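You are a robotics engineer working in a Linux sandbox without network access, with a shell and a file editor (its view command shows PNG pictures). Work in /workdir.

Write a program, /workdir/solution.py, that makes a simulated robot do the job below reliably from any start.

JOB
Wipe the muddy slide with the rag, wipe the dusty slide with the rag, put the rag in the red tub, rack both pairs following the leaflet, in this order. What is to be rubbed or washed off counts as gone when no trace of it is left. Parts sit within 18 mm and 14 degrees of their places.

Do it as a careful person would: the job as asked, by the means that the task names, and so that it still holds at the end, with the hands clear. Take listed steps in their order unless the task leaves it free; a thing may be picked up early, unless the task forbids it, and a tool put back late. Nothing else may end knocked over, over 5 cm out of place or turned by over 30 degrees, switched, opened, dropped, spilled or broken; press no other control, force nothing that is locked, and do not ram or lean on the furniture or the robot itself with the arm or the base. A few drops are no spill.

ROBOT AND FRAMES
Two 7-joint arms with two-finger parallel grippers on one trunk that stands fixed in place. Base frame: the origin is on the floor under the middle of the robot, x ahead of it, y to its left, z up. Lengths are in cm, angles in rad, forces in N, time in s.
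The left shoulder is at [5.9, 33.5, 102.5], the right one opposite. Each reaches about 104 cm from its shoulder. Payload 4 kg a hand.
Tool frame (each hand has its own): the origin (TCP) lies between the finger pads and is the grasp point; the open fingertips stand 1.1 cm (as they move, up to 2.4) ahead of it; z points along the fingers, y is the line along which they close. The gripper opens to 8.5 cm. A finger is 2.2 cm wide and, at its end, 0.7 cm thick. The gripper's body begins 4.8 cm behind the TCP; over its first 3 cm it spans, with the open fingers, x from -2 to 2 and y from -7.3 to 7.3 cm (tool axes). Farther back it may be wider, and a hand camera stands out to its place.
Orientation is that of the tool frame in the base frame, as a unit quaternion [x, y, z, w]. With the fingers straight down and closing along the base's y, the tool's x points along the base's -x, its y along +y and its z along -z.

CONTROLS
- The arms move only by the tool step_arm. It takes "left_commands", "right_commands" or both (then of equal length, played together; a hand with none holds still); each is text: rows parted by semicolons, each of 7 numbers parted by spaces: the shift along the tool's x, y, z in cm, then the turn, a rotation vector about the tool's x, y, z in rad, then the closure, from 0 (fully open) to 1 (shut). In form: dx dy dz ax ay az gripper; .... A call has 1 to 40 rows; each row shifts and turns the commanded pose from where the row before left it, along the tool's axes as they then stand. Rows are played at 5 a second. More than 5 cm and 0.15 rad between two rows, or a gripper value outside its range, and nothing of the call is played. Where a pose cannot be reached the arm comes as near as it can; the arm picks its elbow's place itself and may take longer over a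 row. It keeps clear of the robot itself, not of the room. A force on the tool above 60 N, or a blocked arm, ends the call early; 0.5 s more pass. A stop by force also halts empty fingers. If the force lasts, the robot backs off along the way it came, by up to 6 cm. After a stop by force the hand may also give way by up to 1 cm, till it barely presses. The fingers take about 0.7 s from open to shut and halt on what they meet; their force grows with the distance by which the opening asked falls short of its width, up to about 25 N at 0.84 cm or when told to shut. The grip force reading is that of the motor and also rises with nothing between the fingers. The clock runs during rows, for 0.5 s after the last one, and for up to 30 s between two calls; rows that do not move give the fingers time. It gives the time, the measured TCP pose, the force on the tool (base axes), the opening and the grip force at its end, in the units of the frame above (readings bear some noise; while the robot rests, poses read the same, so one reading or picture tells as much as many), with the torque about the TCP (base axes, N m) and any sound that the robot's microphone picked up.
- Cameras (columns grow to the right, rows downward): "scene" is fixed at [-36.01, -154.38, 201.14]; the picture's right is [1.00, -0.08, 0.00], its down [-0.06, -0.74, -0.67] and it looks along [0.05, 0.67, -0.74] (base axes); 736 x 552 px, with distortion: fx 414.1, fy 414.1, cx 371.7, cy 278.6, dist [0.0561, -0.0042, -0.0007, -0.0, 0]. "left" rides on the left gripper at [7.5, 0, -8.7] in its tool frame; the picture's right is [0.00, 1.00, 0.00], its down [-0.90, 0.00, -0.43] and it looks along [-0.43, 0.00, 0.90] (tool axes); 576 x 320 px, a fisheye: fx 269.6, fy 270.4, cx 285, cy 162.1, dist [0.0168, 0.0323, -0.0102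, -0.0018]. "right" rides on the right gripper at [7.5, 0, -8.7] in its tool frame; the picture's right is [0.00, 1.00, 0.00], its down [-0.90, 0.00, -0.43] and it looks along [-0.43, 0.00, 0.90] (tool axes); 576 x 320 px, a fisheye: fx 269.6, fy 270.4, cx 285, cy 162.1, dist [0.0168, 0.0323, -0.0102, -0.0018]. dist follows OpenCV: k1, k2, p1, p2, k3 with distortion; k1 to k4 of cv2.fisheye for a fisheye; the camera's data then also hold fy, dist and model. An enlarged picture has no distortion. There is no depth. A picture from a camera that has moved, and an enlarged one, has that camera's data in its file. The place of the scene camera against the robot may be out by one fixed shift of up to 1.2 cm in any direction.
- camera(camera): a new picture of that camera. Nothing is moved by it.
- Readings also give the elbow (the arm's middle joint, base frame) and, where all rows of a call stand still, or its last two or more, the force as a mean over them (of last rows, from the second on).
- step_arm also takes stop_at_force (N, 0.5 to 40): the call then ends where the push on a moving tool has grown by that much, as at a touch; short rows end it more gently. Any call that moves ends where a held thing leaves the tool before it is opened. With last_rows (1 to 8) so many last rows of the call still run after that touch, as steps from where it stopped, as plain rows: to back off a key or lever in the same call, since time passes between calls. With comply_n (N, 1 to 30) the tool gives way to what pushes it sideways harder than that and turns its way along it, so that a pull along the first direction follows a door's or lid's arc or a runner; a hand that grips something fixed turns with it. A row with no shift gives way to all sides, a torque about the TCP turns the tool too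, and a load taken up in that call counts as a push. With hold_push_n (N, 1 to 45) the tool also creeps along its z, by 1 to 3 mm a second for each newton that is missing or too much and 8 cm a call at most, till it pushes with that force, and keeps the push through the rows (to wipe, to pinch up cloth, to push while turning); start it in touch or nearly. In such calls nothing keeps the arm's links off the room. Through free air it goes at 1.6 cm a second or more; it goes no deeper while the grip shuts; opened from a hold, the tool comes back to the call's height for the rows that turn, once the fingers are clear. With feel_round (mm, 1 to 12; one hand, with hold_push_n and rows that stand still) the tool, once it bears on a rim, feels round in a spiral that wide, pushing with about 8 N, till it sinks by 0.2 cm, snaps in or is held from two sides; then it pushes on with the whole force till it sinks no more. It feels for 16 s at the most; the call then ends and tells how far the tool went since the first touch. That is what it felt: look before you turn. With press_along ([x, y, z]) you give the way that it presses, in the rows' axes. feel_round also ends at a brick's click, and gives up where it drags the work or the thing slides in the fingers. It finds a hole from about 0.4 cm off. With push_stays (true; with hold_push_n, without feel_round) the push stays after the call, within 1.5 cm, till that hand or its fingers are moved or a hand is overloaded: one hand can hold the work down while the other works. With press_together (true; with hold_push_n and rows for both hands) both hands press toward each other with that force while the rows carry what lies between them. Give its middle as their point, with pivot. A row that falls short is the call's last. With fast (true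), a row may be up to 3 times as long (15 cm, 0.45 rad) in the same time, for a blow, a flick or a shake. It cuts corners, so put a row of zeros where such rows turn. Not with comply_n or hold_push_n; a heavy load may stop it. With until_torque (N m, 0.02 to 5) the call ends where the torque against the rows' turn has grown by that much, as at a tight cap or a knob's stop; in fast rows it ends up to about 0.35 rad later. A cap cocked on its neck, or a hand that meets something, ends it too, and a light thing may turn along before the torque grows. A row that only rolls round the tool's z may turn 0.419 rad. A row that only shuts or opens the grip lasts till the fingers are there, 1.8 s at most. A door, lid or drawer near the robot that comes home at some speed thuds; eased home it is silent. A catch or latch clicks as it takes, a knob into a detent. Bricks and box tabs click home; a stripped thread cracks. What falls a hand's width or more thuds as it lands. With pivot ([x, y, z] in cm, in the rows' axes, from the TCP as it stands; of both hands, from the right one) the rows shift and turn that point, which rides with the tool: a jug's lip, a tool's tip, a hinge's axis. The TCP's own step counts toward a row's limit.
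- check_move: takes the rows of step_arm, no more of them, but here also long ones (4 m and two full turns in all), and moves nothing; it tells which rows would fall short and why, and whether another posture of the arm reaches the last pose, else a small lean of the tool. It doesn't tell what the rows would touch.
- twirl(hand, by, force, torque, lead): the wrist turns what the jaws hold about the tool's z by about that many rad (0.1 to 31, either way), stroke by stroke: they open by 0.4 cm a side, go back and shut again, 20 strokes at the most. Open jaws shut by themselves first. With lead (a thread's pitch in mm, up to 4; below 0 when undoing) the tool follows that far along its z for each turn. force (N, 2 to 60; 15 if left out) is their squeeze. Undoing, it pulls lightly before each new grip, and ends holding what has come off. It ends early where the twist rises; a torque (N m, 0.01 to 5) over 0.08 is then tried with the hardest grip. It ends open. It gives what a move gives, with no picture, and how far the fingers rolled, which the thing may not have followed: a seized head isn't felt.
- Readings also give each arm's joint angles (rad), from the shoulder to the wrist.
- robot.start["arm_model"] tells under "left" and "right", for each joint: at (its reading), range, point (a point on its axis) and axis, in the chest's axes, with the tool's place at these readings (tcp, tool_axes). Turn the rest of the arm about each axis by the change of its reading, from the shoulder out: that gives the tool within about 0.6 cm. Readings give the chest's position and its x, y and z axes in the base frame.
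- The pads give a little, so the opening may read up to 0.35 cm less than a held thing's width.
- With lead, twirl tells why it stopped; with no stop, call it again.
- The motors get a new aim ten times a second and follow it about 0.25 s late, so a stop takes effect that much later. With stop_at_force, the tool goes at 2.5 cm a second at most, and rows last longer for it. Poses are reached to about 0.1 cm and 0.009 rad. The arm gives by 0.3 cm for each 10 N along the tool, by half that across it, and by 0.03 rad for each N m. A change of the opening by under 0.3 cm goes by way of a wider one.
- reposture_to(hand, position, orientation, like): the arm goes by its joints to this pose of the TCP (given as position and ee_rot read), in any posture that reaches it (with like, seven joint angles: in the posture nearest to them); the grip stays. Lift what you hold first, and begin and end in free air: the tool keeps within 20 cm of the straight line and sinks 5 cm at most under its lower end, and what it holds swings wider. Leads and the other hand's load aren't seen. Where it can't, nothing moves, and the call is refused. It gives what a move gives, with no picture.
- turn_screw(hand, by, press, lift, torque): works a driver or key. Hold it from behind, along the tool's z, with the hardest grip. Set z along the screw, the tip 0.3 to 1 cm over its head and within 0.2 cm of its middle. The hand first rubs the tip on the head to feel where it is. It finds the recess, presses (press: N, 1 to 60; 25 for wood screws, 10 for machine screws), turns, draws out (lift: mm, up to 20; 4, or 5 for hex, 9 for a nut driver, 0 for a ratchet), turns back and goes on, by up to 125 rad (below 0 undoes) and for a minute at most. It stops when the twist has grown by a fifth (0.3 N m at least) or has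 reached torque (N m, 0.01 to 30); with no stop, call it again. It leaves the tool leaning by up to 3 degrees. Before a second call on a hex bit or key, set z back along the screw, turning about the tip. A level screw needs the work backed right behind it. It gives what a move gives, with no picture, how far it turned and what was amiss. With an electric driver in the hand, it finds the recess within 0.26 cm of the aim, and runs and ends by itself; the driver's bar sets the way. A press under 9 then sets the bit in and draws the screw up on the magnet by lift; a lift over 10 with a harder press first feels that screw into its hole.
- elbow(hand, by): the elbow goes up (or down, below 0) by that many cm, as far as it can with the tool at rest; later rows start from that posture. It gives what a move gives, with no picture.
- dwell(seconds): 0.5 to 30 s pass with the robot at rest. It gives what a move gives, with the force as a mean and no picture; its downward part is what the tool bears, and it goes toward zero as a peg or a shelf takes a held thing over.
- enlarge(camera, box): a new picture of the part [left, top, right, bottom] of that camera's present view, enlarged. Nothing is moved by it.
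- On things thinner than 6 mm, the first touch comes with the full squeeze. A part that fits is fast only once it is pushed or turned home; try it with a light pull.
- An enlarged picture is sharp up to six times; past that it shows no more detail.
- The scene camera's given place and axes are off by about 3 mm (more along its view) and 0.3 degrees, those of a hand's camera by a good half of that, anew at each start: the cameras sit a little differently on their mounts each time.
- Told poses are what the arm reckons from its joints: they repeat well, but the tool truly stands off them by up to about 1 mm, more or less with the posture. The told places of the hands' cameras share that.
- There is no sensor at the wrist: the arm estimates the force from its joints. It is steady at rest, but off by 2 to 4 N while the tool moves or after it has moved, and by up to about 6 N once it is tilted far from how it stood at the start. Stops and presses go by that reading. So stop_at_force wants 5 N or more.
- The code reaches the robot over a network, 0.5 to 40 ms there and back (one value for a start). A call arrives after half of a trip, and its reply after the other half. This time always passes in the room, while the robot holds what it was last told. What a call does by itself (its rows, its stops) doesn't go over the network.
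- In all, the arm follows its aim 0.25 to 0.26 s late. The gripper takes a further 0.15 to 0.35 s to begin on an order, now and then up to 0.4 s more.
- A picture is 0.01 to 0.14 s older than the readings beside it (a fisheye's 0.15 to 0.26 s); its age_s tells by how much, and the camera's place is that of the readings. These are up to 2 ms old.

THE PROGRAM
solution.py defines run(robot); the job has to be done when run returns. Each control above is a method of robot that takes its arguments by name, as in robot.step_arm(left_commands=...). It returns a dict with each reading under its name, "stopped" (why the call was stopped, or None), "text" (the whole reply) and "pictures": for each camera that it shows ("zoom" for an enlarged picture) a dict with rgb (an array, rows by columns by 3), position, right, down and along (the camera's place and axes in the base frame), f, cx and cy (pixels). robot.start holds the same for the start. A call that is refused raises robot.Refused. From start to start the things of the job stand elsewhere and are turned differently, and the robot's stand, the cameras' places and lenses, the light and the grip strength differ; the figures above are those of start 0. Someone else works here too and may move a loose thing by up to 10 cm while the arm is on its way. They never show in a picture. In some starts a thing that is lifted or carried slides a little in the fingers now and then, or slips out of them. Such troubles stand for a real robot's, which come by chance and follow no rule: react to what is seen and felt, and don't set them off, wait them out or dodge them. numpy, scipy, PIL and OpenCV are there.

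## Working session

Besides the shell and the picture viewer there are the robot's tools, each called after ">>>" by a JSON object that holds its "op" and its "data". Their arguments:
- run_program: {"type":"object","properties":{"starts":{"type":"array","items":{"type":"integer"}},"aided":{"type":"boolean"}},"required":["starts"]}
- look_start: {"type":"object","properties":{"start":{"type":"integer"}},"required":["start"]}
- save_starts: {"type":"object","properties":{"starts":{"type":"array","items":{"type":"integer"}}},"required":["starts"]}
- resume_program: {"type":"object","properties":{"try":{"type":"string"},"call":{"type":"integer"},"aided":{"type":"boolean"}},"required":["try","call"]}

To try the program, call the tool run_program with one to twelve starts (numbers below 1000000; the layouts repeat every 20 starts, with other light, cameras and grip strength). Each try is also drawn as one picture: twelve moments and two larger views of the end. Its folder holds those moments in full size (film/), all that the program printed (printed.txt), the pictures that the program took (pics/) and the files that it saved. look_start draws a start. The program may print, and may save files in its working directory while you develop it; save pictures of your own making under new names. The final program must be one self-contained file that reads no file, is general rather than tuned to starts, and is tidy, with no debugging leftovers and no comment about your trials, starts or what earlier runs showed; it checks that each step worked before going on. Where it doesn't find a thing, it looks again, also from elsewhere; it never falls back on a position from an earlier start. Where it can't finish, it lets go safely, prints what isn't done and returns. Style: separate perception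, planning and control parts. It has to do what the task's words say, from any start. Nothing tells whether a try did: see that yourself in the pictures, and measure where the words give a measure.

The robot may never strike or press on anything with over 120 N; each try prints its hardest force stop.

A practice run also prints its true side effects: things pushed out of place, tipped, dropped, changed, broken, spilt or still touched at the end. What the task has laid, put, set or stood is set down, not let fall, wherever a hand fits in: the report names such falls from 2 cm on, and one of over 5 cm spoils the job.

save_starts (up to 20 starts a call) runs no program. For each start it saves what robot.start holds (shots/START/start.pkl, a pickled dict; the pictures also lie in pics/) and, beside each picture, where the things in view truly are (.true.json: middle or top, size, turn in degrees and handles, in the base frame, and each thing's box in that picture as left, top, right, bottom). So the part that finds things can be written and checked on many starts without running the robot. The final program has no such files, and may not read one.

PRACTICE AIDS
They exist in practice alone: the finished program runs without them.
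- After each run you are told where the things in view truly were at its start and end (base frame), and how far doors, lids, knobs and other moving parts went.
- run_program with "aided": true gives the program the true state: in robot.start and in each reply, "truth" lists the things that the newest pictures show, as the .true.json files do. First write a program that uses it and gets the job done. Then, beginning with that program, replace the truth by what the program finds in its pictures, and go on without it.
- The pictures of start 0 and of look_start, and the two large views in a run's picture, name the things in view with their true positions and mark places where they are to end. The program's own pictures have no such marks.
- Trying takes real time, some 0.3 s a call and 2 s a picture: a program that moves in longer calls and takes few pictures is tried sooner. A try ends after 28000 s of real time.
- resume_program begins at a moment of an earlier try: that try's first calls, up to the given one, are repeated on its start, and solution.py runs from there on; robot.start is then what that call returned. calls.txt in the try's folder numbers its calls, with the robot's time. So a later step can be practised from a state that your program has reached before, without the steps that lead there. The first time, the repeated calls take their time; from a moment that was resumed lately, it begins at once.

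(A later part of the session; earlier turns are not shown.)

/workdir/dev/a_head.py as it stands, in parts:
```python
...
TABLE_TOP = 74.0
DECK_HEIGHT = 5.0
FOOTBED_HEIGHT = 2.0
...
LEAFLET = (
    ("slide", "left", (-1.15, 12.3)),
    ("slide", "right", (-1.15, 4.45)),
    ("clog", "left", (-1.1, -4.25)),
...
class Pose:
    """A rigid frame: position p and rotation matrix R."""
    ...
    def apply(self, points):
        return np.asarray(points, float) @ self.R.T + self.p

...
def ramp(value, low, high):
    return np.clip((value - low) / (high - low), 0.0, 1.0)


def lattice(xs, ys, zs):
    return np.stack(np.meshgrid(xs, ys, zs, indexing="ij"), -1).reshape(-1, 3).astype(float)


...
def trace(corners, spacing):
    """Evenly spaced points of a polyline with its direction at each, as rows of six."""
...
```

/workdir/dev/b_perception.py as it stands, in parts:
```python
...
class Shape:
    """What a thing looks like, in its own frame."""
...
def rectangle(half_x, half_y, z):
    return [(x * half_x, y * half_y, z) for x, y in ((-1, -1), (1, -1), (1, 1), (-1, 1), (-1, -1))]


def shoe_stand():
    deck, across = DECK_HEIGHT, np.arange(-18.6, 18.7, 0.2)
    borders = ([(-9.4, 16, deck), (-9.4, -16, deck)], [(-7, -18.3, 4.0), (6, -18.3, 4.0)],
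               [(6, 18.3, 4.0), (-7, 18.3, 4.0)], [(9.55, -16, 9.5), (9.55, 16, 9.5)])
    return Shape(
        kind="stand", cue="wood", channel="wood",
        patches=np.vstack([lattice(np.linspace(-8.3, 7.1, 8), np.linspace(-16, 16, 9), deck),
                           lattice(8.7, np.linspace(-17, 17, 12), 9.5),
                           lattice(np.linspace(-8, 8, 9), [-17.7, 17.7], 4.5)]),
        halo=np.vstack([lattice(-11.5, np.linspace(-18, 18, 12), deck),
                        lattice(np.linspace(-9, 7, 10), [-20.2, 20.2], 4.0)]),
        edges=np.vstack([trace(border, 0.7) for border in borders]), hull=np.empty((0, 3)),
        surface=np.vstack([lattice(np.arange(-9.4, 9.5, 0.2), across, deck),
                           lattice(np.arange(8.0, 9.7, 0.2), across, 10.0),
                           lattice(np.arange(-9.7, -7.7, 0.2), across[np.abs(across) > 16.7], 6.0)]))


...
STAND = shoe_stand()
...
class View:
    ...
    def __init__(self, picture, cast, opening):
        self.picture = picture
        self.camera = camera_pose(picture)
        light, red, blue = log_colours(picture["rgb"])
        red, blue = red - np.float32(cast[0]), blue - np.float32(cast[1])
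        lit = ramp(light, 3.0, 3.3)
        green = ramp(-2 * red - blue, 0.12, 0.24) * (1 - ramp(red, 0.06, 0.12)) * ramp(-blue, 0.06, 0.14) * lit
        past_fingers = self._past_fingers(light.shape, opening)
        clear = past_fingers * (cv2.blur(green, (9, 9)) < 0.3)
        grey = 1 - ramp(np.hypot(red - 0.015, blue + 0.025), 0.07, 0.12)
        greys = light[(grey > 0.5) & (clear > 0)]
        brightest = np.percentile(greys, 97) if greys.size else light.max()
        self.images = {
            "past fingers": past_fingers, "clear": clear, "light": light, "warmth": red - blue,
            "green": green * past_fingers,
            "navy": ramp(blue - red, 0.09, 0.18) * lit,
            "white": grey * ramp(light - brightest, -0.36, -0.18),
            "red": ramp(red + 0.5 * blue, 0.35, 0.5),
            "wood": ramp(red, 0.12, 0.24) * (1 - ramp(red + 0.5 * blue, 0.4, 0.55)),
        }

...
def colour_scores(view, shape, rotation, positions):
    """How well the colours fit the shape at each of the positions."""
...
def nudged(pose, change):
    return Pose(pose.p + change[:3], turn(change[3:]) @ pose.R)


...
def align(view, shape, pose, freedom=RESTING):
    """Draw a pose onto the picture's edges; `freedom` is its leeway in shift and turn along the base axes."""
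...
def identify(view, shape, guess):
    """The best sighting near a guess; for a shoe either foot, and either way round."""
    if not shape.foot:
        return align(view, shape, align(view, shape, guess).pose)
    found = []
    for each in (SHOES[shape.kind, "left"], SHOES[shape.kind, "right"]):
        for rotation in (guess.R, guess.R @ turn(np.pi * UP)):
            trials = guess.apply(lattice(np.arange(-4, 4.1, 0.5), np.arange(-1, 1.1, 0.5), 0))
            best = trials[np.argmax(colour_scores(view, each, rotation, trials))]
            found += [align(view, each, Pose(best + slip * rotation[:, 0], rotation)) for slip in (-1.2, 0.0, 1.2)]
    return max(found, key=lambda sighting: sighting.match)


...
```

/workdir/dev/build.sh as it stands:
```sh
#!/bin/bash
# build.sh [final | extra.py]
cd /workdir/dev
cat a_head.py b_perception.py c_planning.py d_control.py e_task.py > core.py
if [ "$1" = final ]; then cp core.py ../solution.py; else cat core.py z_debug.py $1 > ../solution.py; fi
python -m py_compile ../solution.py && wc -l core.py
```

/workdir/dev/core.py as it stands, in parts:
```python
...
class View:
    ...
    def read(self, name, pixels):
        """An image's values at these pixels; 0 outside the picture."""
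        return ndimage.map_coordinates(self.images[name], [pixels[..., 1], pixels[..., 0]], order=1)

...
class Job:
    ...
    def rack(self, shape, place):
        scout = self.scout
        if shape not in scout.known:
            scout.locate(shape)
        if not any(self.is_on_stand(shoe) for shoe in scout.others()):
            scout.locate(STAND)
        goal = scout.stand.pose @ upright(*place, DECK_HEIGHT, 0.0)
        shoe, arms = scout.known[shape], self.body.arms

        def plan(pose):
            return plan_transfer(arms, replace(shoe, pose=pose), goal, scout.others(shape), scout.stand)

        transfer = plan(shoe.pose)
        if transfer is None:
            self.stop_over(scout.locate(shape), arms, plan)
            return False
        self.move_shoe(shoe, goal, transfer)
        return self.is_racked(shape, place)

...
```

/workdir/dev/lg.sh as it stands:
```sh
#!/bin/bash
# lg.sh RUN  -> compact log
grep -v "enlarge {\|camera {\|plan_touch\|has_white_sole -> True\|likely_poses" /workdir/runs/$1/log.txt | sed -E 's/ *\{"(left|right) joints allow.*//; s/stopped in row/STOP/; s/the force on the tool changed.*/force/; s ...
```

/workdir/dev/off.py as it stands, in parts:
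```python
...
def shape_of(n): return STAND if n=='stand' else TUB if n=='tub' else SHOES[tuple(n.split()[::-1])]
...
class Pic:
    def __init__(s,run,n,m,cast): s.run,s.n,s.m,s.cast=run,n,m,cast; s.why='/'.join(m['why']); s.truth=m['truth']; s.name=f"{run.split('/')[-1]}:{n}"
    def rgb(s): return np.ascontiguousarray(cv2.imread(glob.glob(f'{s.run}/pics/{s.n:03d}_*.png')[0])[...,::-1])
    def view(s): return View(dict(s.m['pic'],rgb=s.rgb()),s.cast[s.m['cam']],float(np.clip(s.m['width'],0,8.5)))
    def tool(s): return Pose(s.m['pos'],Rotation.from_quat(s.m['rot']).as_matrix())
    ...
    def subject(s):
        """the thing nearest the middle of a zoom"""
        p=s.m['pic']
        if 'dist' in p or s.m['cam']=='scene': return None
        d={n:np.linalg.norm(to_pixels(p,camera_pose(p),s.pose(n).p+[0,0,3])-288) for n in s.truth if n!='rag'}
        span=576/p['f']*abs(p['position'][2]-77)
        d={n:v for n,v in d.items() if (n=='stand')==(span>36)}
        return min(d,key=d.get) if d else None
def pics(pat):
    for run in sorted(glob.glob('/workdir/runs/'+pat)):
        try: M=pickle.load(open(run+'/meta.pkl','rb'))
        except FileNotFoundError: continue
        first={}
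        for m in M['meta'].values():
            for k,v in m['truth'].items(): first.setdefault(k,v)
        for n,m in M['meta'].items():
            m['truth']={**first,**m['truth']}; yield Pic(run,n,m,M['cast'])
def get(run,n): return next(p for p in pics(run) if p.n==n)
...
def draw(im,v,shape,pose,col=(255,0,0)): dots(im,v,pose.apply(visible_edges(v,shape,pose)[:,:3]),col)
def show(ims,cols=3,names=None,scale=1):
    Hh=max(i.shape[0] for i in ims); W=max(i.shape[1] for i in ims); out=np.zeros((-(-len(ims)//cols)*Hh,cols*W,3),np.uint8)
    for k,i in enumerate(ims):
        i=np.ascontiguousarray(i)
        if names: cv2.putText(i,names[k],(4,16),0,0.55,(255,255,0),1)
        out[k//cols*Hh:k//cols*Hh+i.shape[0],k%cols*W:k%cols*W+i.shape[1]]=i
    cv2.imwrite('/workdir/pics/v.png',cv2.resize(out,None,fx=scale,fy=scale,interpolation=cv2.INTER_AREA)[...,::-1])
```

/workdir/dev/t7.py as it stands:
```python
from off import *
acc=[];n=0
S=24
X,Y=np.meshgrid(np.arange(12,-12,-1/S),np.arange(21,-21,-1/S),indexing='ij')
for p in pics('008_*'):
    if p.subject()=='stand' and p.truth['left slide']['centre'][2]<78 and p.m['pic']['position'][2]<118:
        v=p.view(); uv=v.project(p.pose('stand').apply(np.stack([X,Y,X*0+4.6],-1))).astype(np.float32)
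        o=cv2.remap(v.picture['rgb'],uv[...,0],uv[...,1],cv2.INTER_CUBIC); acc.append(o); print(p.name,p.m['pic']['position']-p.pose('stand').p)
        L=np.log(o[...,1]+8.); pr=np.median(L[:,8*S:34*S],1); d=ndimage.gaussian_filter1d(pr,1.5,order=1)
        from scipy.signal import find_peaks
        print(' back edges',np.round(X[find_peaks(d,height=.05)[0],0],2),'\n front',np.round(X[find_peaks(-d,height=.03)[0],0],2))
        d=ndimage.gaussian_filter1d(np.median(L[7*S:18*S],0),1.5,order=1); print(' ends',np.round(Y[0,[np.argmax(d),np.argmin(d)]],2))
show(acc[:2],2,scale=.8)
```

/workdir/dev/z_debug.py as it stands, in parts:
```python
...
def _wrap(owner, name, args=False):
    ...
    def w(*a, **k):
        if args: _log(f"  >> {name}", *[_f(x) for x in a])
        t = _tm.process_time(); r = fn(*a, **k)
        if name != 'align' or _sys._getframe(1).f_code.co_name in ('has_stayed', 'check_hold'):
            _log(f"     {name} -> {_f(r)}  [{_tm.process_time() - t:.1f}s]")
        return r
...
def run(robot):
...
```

View /workdir/pics/v.png

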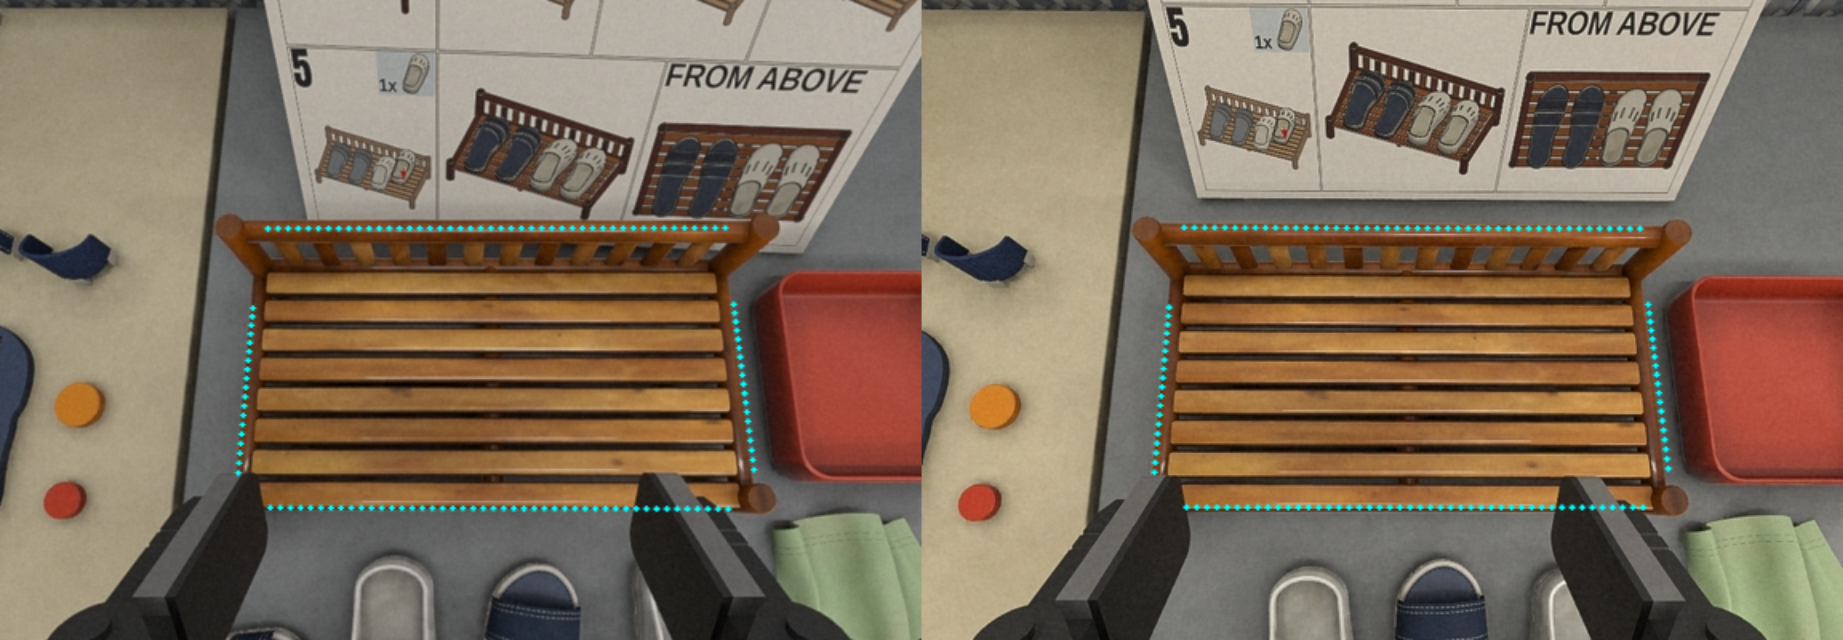

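```bash
cd /workdir && ls runs/008_start0/pics | grep -v json | tr '\n' ' '; grep -c "enlarge\|camera {" runs/008_start0/log.txt;  grep "enlarge\|camera {" runs/008_start0/log.txt | awk '{printf $1" "}'; du -sh runs/008_start0
```

```text
000_left.png 000_right.png 000_scene.png 001_left.png 002_right.png 010_left.png 011_zoom.png 012_zoom.png 013_zoom.png 014_zoom.png 016_zoom.png 017_zoom.png 018_zoom.png 019_zoom.png 020_zoom.png 021_zoom.png 023_left.png 024_zoom.png 026_zoom.png 027_zoom.png 028_zoom.png 030_left.png 031_zoom.png 034_left.png 035_zoom.png 038_right.png 039_zoom.png 040_right.png 042_zoom.png 043_zoom.png 047_zoom.png 048_zoom.png 051_right.png 054_right.png 060_right.png 064_zoom.png 065_zoom.png 069_zoom.png 083_zoom.png 084_zoom.png 085_right.png 087_zoom.png 088_zoom.png 092_zoom.png 106_zoom.png 107_zoom.png 108_right.png 111_zoom.png 121_zoom.png 122_right.png 126_zoom.png 129_zoom.png 131_zoom.png 136_left.png 138_left.png 145_zoom.png 146_zoom.png 148_zoom.png 151_zoom.png 155_left.png 158_left.png 164_zoom.png 165_zoom.png 168_left.png 169_zoom.png 171_zoom.png 173_zoom.png 175_zoom.png 178_zoom.png 182_left.png 185_left.png 193_zoom.png 195_zoom.png 199_right.png 201_right.png 208_zoom.png 209_zoom.png 211_right.png 212_zoom.png 213_zoom.png 214_zoom.png 215_zoom.png 218_left.png 219_zoom.png 220_zoom.png 221_zoom.png 222_zoom.png 226_left.png 227_zoom.png 229_zoom.png 232_zoom.png 234_zoom.png 239_right.png 241_right.png 249_zoom.png 250_zoom.png 253_zoom.png 94
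1 2 8 9 10 11 12 13 14 15 16 17 18 20 21 22 23 24 26 27 29 30 32 33 34 36 37 40 41 44 46 50 53 54 57 66 67 68 70 71 74 84 85 86 89 97 98 101 104 106 110 112 118 119 121 123 127 129 135 136 138 139 141 143 145 147 151 153 160 162 166 168 174 175 177 178 179 180 181 184 185 186 187 188 191 192 194 197 199 203 205 212 213 216 46M	runs/008_start0
```

```bash
cd /workdir/dev && python - <<'E'
s=open('off.py').read()
s=s.replace("glob.glob(f'{s.run}/pics/{s.n:03d}_*.png')[0]","s.m['file']")
s=s.replace("        for n,m in M['meta'].items():\n","        files=sorted([f for f in glob.glob(run+'/pics/*.png') if '/000_' not in f],key=lambda f:int(f.split('/')[-1].split('_')[0]))[-len(M['meta']):]\n        for (n,m),f in zip(M['meta'].items(),files):\n            m['file']=f\n")
open('off.py','w').write(s)
E
python t7.py
```

```text
008_start0:101 [-6.6   0.07 40.44]
 back edges [ 8.63  6.63  6.33  4.33  4.04  1.79 -0.46 -2.75 -5.08 -7.37 -9.17] 
 front [11.79  9.79  8.96  6.92  4.63  2.33  0.08 -2.21 -4.46 -6.75 -7.17 -8.96]
 ends [ 17.21 -17.21]
008_start12:105 [ 0.31  0.33 40.94]
 back edges [ 9.5   8.88  8.13  5.88  3.58  2.29  1.29 -0.96 -3.21 -5.5  -6.5  -7.29
 -7.75 -8.58 -9.5 ] 
 front [11.13 10.17  8.67  8.42  6.46  4.21  1.96 -0.42 -2.33 -2.62 -4.54 -4.92
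 -6.67 -7.12 -7.54 -8.75 -9.33]
 ends [ 17.29 -16.88]
008_start19:81 [ 2.16  0.23 41.04]
 back edges [10.96 10.04  8.13  5.83  3.58  1.33 -0.92 -3.17 -4.29 -5.5  -7.33 -7.79
 -8.5  -9.58] 
 front [11.88 11.5   9.83  8.63  8.42  6.42  4.13  1.83 -0.46 -2.71 -4.5  -4.92
 -5.29 -6.62 -7.12 -7.54 -8.71 -9.37]
 ends [ 17.17 -17.04]
008_start5:91 [ 2.700e-01 -2.000e-02  4.112e+01]
 back edges [10.25  8.75  8.    5.75  3.46  2.17  1.21 -1.08 -3.17 -3.33 -4.5  -5.62
 -6.62 -7.42 -7.92 -8.75 -9.67] 
 front [11.04 10.08  9.83  8.58  8.38  8.21  6.38  4.08  1.83 -0.5  -2.75 -4.67
 -5.04 -5.37 -6.83 -7.25 -7.67 -8.92 -9.5 ]
 ends [ 17.04 -17.29]
```

View /workdir/pics/v.png

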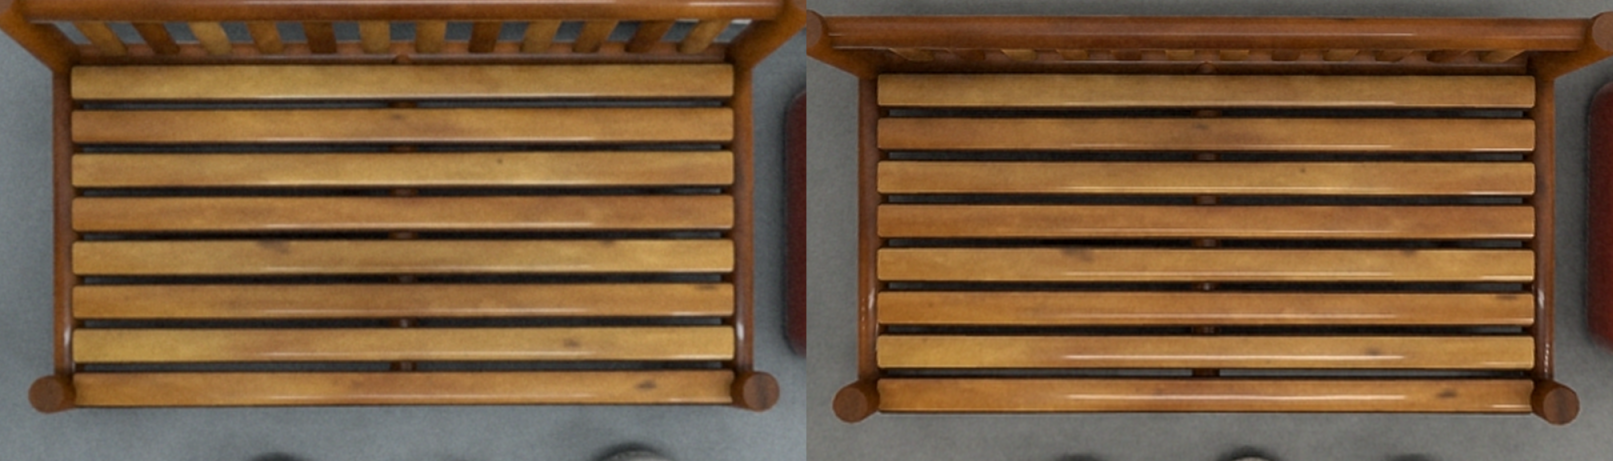

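```bash
cd /workdir/dev && python - <<'E'
s=open('b_perception.py').read()
old=s[s.index('def shoe_stand():'):s.index('        surface=np.vstack([lattice(np.arange(-9.4, 9.5, 0.2), across, deck),')]
new='''SLAT_PITCH = 2.28


def shoe_stand():
    deck, across = DECK_HEIGHT, np.arange(-18.6, 18.7, 0.2)
    slats, along = -8.7 + SLAT_PITCH * np.arange(8), np.linspace(-16, 16, 9)
    borders = [trace([(9.55, -16, 9.5), (9.55, 16, 9.5)], 1.0)]
    for x in slats:
        corners = np.array(rectangle(0.86, 17.15, deck)) + [x, 0, 0]
        borders += [trace(corners[side:side + 2], (0.5, 2.0)[side % 2]) for side in range(4)]
    return Shape(
        kind="stand", cue="wood", channel="timber",
        patches=np.vstack([lattice(slats, along, deck), lattice(8.7, np.linspace(-17, 17, 24), 9.5),
                           lattice(np.linspace(-8.7, 8, 12), [-17.7, 17.7], 4.2)]),
        halo=np.vstack([lattice([-10.4, -11.1], along, deck), lattice([10.4, 11.0], along, 9.5),
                        lattice(np.linspace(-7, 6, 10), [-19.4, 19.4], 4.0)]),
        edges=np.vstack(borders), hull=np.empty((0, 3)),
'''
s=s.replace(old,new)
s=s.replace('''            "wood": ramp(red, 0.12, 0.24) * (1 - ramp(red + 0.5 * blue, 0.4, 0.55)),
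''','''            "wood": wood, "timber": wood * np.maximum(light - 3.0, 0.0),
''').replace('''        past_fingers = self._past''','''        wood = ramp(red, 0.12, 0.24) * (1 - ramp(red + 0.5 * blue, 0.4, 0.55))
        past_fingers = self._past''')
s=s.replace('''        return align(view, shape, align(view, shape, guess).pose)
''','''        starts = [nudged(guess, np.array([0, 0, 0, 0, 0, yaw])) for yaw in (0.0, -0.06, 0.06)]
        pose = max((align(view, shape, start) for start in starts), key=lambda sighting: sighting.match).pose
        trials = pose.apply(lattice(SLAT_PITCH * np.arange(-2, 3), [0, -0.8, 0.8], 0))
        return align(view, shape, Pose(trials[np.argmax(colour_scores(view, shape, pose.R, trials))], pose.R))
''')
open('b_perception.py','w').write(s)
s=open('a_head.py').read()
s=s.replace("DECK_HEIGHT = 5.0","DECK_HEIGHT = 4.6").replace("(-1.15, 12.3)","(-1.4, 12.3)").replace("(-1.15, 4.45)","(-1.4, 4.45)")
open('a_head.py','w').write(s)
E
./build.sh; cat > t8.py <<'E'
from off import *
ims=[];nm=[]
rng=np.random.default_rng(0)
for p in pics('008_*'):
    if p.subject()=='stand':
        v=p.view(); t=p.pose('stand'); o=[]
        for k in range(6):
            s=identify(v,STAND,nudged(t,rng.uniform(-1,1,6)*[2.5,1.2,0,0,0,.08])); o.append(np.r_[(s.pose.p-t.p)[:2],np.degrees(s.pose.yaw-t.yaw),s.match])
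        print(p.name,np.median(o,0).round(2),np.ptp(o,axis=0).round(1))
    if ('check_hold' in p.why or 'has_stayed' in p.why and 'move_shoe' in p.why) and p.run[-2:] in('12','t0'):
        n=min([n for n in p.truth if ' ' in n],key=lambda n:np.linalg.norm(p.pose(n).p-p.tool().p))
        v=p.view(); im=v.picture['rgb'].copy(); draw(im,v,shape_of(n),p.pose(n)); ims.append(im); nm.append(p.name)
a=[k for k in range(len(ims)) if ims[k].shape[0]==320]
a=[a[k] for k in (1,3,5,7,9,11,13,15,17)]
show([ims[k] for k in a],3,[nm[k] for k in a])
E
python t8.py
```

```text
1326 core.py
008_start0:9 [ 0.24  0.15 -0.12  0.84] [1.2 0.3 5.  0.6]
008_start0:10 [ 0.27  0.2  -0.16  0.89] [2.3 0.  0.1 0.1]
008_start0:11 [ 0.25  0.2  -0.11  0.87] [0. 0. 0. 0.]
008_start0:30 [ 0.18 -0.63 -0.15  0.85] [0.  0.8 0.  0. ]
008_start0:101 [0.53 0.03 0.18 0.86] [0. 0. 0. 0.]
008_start0:118 [ 0.15  0.08 -0.06  0.77] [0.7 0.5 6.5 0.5]
008_start0:135 [ 0.2   0.79 -0.07  0.6 ] [0.  1.3 0.1 0.1]
008_start0:174 [0.51 0.08 0.09 0.48] [0. 0. 0. 0.]
008_start0:212 [0.39 0.1  0.3  0.37] [0.8 0.3 4.8 0.2]
008_start12:9 [ 0.16  0.21 -0.22  0.88] [0. 0. 0. 0.]
008_start12:105 [ 0.07  0.2  -0.09  0.92] [0. 0. 0. 0.]
008_start12:121 [ 0.06  0.06 -0.18  0.76] [0. 0. 0. 0.]
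008_start12:138 [ 0.02  0.2  -0.18  0.65] [0. 0. 0. 0.]
008_start12:156 [ 0.06  0.2  -0.2   0.53] [0. 0. 0. 0.]
008_start12:193 [ 0.    0.16 -0.24  0.36] [ 1.9  0.3 12.6  0.2]
008_start19:9 [ 0.09  0.16 -0.03  0.82] [1.1 0.3 5.  0.6]
008_start19:81 [ 0.04  0.07 -0.02  0.84] [1.1 0.5 5.  0.5]
008_start19:97 [ 0.07 -0.1   0.24  0.73] [0.7 0.4 6.2 0.5]
008_start19:99 [0.06 0.17 0.39 0.7 ] [0. 0. 0. 0.]
008_start19:116 [0.07 0.09 0.31 0.61] [1.  0.4 4.5 0.4]
008_start19:133 [0.09 0.09 0.25 0.48] [1.2 1.4 5.  0.3]
008_start19:150 [0.15 0.21 0.46 0.26] [ 1.   0.6 15.2  0.2]
008_start5:9 [0.17 0.16 0.23 0.84] [1.1 0.6 5.1 0.6]
008_start5:91 [-0.06 -0.13 -0.01  0.86] [1.2 0.5 5.2 0.6]
008_start5:108 [0.12 0.02 0.15 0.74] [0. 0. 0. 0.]
008_start5:125 [0.21 0.08 0.18 0.62] [ 1.7  0.6 16.7  0.4]
008_start5:150 [-0.06 -0.11  0.02  0.49] [1.  0.4 4.5 0.3]
008_start5:187 [0.2  0.2  0.32 0.36] [1.1 0.  7.8 0.2]
```

View /workdir/pics/v.png

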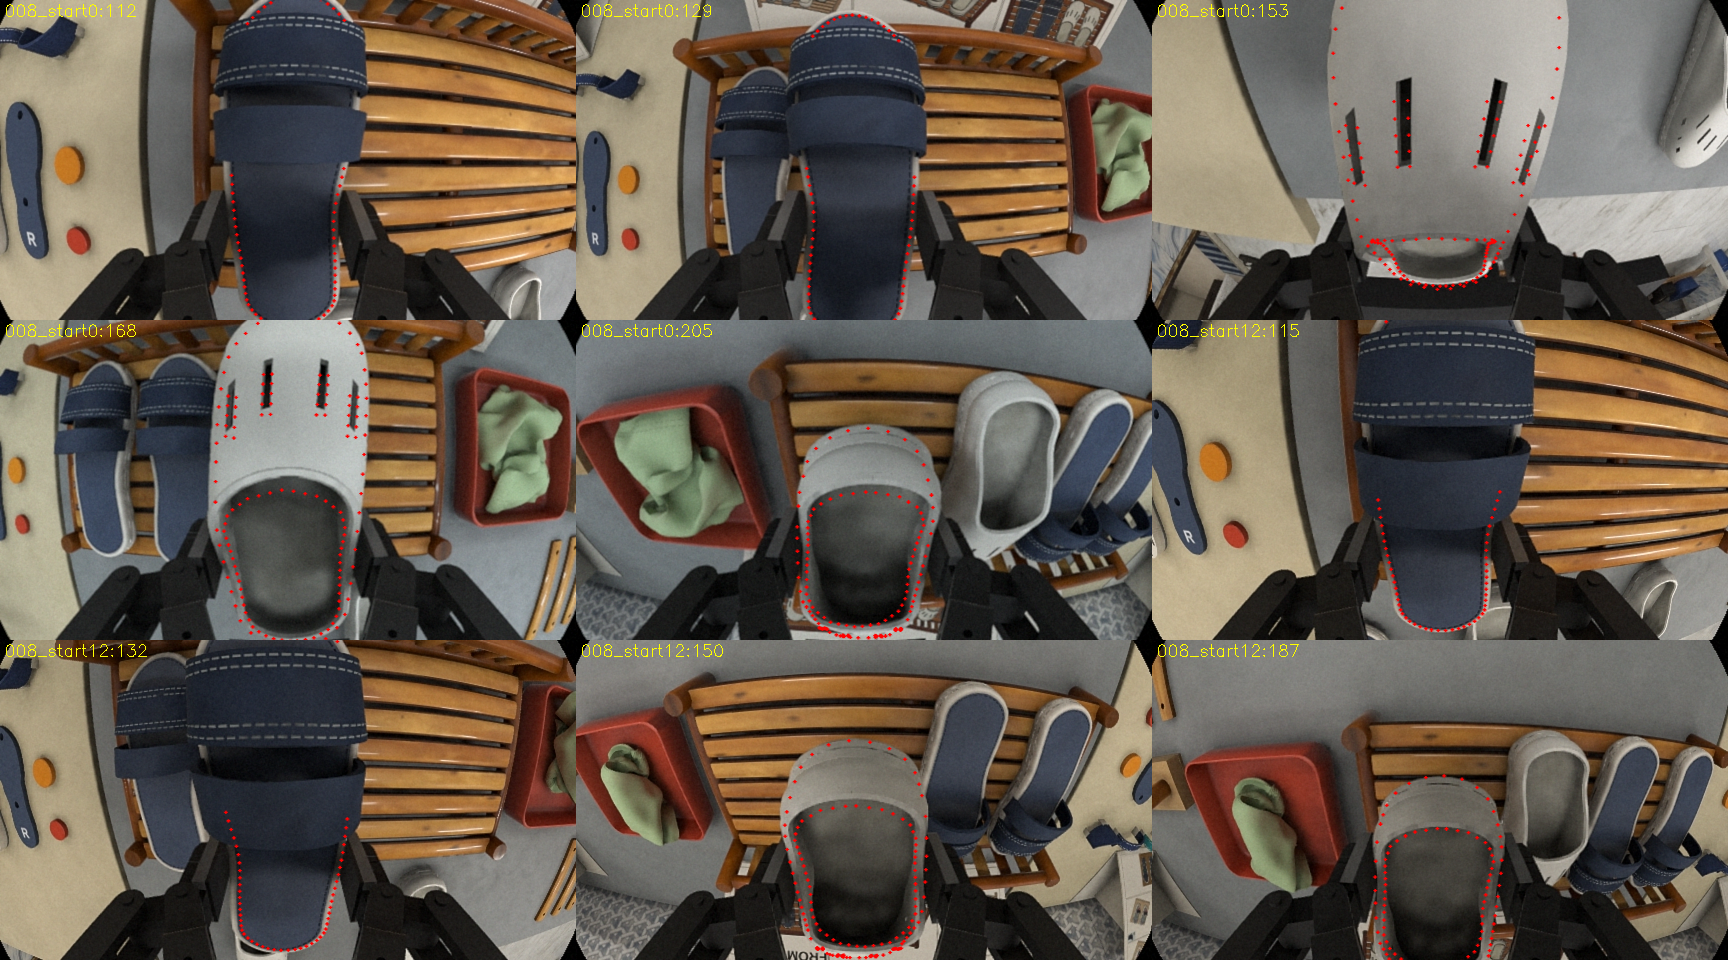

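```bash
cd /workdir && dev/lg.sh 008_start12 | sed -n '/>> pick_rag/,/put_rag_away ->/p' | grep -v "identify\|align\|wipe/rub" | cut -c1-150 | head -75
```

```text
 >> pick_rag .
28 t36 travel/move l 8 (48.68,-7.96,103.47 y0.2 s12) F [0.1, -1.2, 0.0] w 8.52 0.0
 find_rag -> cloth [54.4 -8.6 75.5] area 290
30 t38 travel/move l 6 (54.35,-8.55,85.40 y0.0 s0) F [0.2, 0.5, 0.1] w 5.92 0.1
 find_rag -> cloth [55.2 -9. 75.5] area 230
32 t44 pick_rag/lower l 26 (54.42,-8.55,76.03 y0.0 s0) F [-0.7, 0.2, 2.0] w 5.92 0.3 STOP 26 (left hand): force
 lower -> -0.39
 TRUTH rag [55.3, -8.8, 74.7] None None 77.5
33 t50 pick_rag/set_fingers l 4 (54.53,-8.61,76.52 y0.2 s0) F [0.2, 0.9, 5.1] w 0.44 3.8
 TRUTH rag [53.6, -7.4, 91.2] None None 96.5
34 t52 rise/move l 9 (54.33,-8.57,95.55 y0.2 s0) F [0.1, -1.2, 0.3] w 0.24 21.8
 rag_share_below -> 1.00
 pick_rag -> left
 TRUTH rag [49.9, 47.1, 96.5] None None 102.5
36 t57 make_way/move l 20 (50.21,45.93,101.19 y-0.2 s15) F [1.3, -1.0, 0.8] w 0.24 21.6
37 t61 travel/move r 17 (48.87,16.04,95.89 y0.0 s12) F [0.4, -1.1, 0.8] w 8.52 0.0
 find_stain -> stain 0.668 [-3.9 0.1 2. ] seen 1.00
40 t64 make_way/move r 9 (50.04,-14.35,101.07 y-0.1 s14) F [0.6, 0.1, 1.2] w 8.52 0.0
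 TRUTH rag [49.4, 16.9, 91.5] None None 96.9
41 t67 travel/move l 12 (50.31,15.70,95.96 y0.2 s0) F [-0.6, -0.5, 0.7] w 0.24 22.0
 TRUTH rag [49.5, 16.9, 79.1] None None 84.0
43 t69 wipe/move l 8 (50.31,15.84,82.95 y-0.2 s0) F [-0.1, 0.2, 1.1] w 0.24 21.2
 TRUTH rag [49.8, 16.0, 77.0] None None 80.4
44 t72 wipe/lower l 18 (50.28,15.72,78.46 y-0.2 s0) F [0.0, -0.3, 2.1] w 0.24 22.5 STOP 14 (left hand): force
 lower -> 0.04
 TRUTH rag [49.7, 16.3, 76.6] None None 79.7
 TRUTH rag [49.1, 17.3, 91.4] None None 96.6
48 t91 rise/move l 9 (50.21,15.74,95.71 y-0.1 s0) F [-1.1, -0.4, -0.7] w 0.24 21.6
 TRUTH rag [49.5, 47.3, 96.6] None None 102.4
49 t94 make_way/move l 12 (49.95,45.92,101.08 y0.3 s14) F [0.9, -0.5, -0.1] w 0.24 21.8
50 t96 travel/move r 9 (48.65,15.90,95.86 y0.0 s12) F [0.3, -1.7, 0.5] w 8.52 0.0
 find_stain -> stain 0.035 [-4.3 0.3 2. ] seen 1.00
 wipe -> True
 >> wipe . dusty
 rag_share_below -> 1.00
 TRUTH rag [49.6, 66.2, 96.4] None None 102.3
54 t99 make_way/move l 8 (50.00,64.83,100.97 y-0.1 s14) F [0.7, -0.5, -0.5] w 0.24 21.9
55 t102 travel/move r 12 (44.75,34.78,94.58 y60.9 s22) F [0.9, -1.0, 0.6] w 8.52 0.0
 find_stain -> stain 0.353 [-3.8 0. 2. ] seen 1.00
58 t105 make_way/move r 12 (49.91,13.92,100.97 y-0.0 s14) F [1.0, 0.5, 1.1] w 8.52 0.0
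 TRUTH rag [44.4, 45.5, 91.7] None None 96.9
59 t108 travel/move l 9 (45.47,43.95,95.94 y0.0 s0) F [1.3, -0.3, 0.6] w 0.24 21.5
 TRUTH rag [44.7, 45.4, 78.9] None None 84.0
61 t110 wipe/move l 8 (45.58,44.00,82.99 y0.0 s0) F [0.2, 0.3, 1.1] w 0.24 21.7
 TRUTH rag [45.4, 44.8, 76.5] None None 80.0
62 t113 wipe/lower l 18 (45.64,43.97,78.51 y-0.1 s0) F [-0.1, -0.9, 3.9] w 0.24 21.7 STOP 14 (left hand): force
 lower -> 0.09
 TRUTH rag [45.3, 45.1, 76.2] None None 79.7
 TRUTH rag [45.6, 45.0, 76.1] None None 79.5
 TRUTH rag [45.3, 45.3, 91.6] None None 96.9
66 t132 rise/move l 9 (45.45,43.92,95.86 y-0.1 s0) F [-0.7, -0.6, -0.2] w 0.24 21.3
 TRUTH rag [49.7, 66.1, 96.5] None None 102.3
67 t134 make_way/move l 9 (49.98,64.61,100.92 y-0.1 s15) F [0.1, 0.7, -0.1] w 0.24 21.9
68 t138 travel/move r 12 (44.62,34.58,94.57 y60.4 s22) F [0.6, -0.9, 2.1] w 8.52 0.0
 find_stain -> stain 0.024 [-4.3 -0.1 2. ] seen 1.00
 wipe -> True
 >> put_rag_away .
 rag_share_below -> 1.00
72 t141 travel/move r 15 (66.33,-11.93,103.66 y0.3 s22) F [0.3, 0.2, 0.9] w 8.52 0.0
74 t144 make_way/move r 10 (49.91,-41.94,101.04 y-0.2 s14) F [0.3, -1.1, 1.8] w 8.52 0.0
 TRUTH rag [76.6, -10.9, 91.1] None None 97.5
75 t150 travel/move l 28 (75.76,-11.92,95.77 y0.3 s44) F [-0.5, -0.1, -0.2] w 0.24 21.5
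 TRUTH rag [76.3, -11.1, 77.8] None None 83.9
76 t153 put_rag_away/move l 13 (75.55,-12.02,82.17 y0.2 s44) F [-0.1, 0.2, -0.3] w 0.24 21.7
 TRUTH rag [76.6, -10.9, 76.3] None None 81.4
77 t156 put_rag_away/lower l 11 (75.42,-12.01,78.11 y-0.2 s44) F [0.1, 0.5, 0.0] w 0.24 21.4
 lower -> 0.01
 TRUTH rag [76.5, -11.2, 76.4] None None 81.6
78 t158 release/set_fingers l 4 (75.41,-11.99,78.08 y-0.2 s44) F [0.2, -0.5, 0.1] w 5.04 0.1
 TRUTH rag [77.2, -8.9, 82.0] None None 89.8
79 t160 rise/move l 6 (75.40,-12.02,89.04 y-0.1 s44) F [0.8, -0.7, 0.1] w 5.04 0.1
 >> rag_is_in_tub . left
 TRUTH rag [63.9, -7.1, 93.8] None None 101.8
80 t162 travel/move l 6 (61.71,-12.06,101.31 y-0.1 s32) F [0.5, 0.5, -0.2] w 8.52 0.1
 TRUTH rag [64.2, -7.1, 92.8] None None 100.8
```

```bash
cd /workdir && dev/lg.sh 008_start12 | sed -n '/^80 t162/,/rack . left slide/p' | cut -c1-150 | head -50; cd dev; python - <<'E'
from off import *
P=[p for p in pics('008_start12') if 70<=p.n<=104 and 'dist' in p.m['pic']]
show([p.rgb() for p in P[:9]],3,[p.name+' '+p.m['why'][-2] for p in P])
E
```

```text
80 t162 travel/move l 6 (61.71,-12.06,101.31 y-0.1 s32) F [0.5, 0.5, -0.2] w 8.52 0.1
 TRUTH rag [64.2, -7.1, 92.8] None None 100.8
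 identify -> [tub (76.63,-11.92,74.00 y0.1 s0) m0.70 s0.77 ERR [0.13 0.08 0. ] 0.1 tilt None]
 TRUTH rag [64.9, -7.1, 85.1] None None 92.8
 find_rag -> cloth [66.8 -5.3 78. ] area 151
 rag_is_in_tub -> False
 put_rag_away -> False
 >> put_rag_away .
 >> pick_rag .
 TRUTH rag [65.6, -6.3, 77.4] None None 83.0
83 t165 make_way/move l 11 (49.94,24.73,101.09 y0.0 s14) F [0.1, -0.2, 1.0] w 8.52 0.0
84 t168 travel/move r 11 (61.27,-5.31,105.87 y0.0 s12) F [0.5, -1.8, -0.2] w 8.52 0.1
 find_rag -> cloth [65.8 -6.7 78. ] area 83
86 t170 travel/move r 7 (66.11,-6.65,85.44 y-0.1 s4) F [0.8, 0.6, 1.1] w 5.92 0.2
 find_rag -> cloth [65.8 -6.3 78. ] area 85
 TRUTH rag [65.9, -6.3, 76.2] None None 79.7
88 t176 pick_rag/lower r 27 (66.07,-6.70,76.23 y-0.1 s4) F [0.4, -1.1, 4.0] w 5.96 0.5 STOP 25 (right hand): force
 lower -> -0.21
 TRUTH rag [65.9, -6.7, 76.4] None None 80.3
89 t179 pick_rag/set_fingers r 4 (66.05,-6.68,76.68 y0.2 s4) F [-0.4, -0.4, 6.4] w 0.72 19.6
 TRUTH rag [66.0, -6.8, 95.3] None None 99.5
90 t181 rise/move r 9 (66.02,-6.66,95.83 y0.2 s4) F [1.6, -0.3, 2.2] w 0.72 19.5
 rag_share_below -> 1.00
 pick_rag -> right
 TRUTH rag [50.1, -42.0, 100.5] None None 105.2
92 t185 make_way/move r 15 (50.02,-41.96,101.07 y-0.1 s14) F [2.1, 0.3, 0.7] w 0.72 19.0
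93 t188 travel/move l 11 (61.94,-11.92,101.35 y0.3 s32) F [0.2, 0.3, -0.2] w 8.52 0.1
 identify -> [tub (76.58,-11.90,74.00 y-0.5 s0) m0.69 s1.00 ERR [-0.02 0.1 0. ] 0.5 tilt None]
95 t190 make_way/move l 10 (50.09,18.12,101.05 y-0.1 s15) F [0.7, -0.4, -0.2] w 8.52 0.0
 TRUTH rag [77.0, -12.0, 95.4] None None 100.4
96 t194 travel/move r 15 (76.80,-11.87,95.94 y0.0 s20) F [2.6, -1.3, 2.0] w 0.72 19.2
 TRUTH rag [77.0, -12.1, 81.7] None None 86.7
97 t197 put_rag_away/move r 13 (76.75,-11.96,82.29 y0.0 s20) F [0.4, 1.4, 1.4] w 0.72 18.7
 TRUTH rag [77.0, -12.0, 77.8] None None 82.7
98 t200 put_rag_away/lower r 11 (76.82,-11.86,78.25 y0.0 s20) F [0.9, -1.1, 1.9] w 0.72 18.8
 lower -> 0.00
 TRUTH rag [77.9, -12.3, 77.2] None None 80.9
99 t202 release/set_fingers r 4 (76.82,-11.86,78.28 y0.0 s20) F [0.8, -0.7, 1.2] w 5.0 0.1
 TRUTH rag [77.8, -12.1, 77.1] None None 80.7
100 t204 rise/move r 6 (76.74,-11.79,89.02 y0.0 s20) F [0.9, -1.3, 0.5] w 5.0 0.1
 >> rag_is_in_tub . right
101 t206 travel/move r 6 (66.34,-11.89,103.47 y-0.0 s22) F [1.1, -0.6, 0.2] w 8.48 0.1
 identify -> [tub (76.47,-12.01,74.00 y-0.4 s0) m0.97 s0.95 ERR [-0.13 -0.01 0. ] 0.6 tilt None]
 find_rag -> cloth [ 78.3 -12.2 78. ] area 71
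 rag_is_in_tub -> True
 put_rag_away -> True
 >> rack . left slide (-1.15, 12.30)
```

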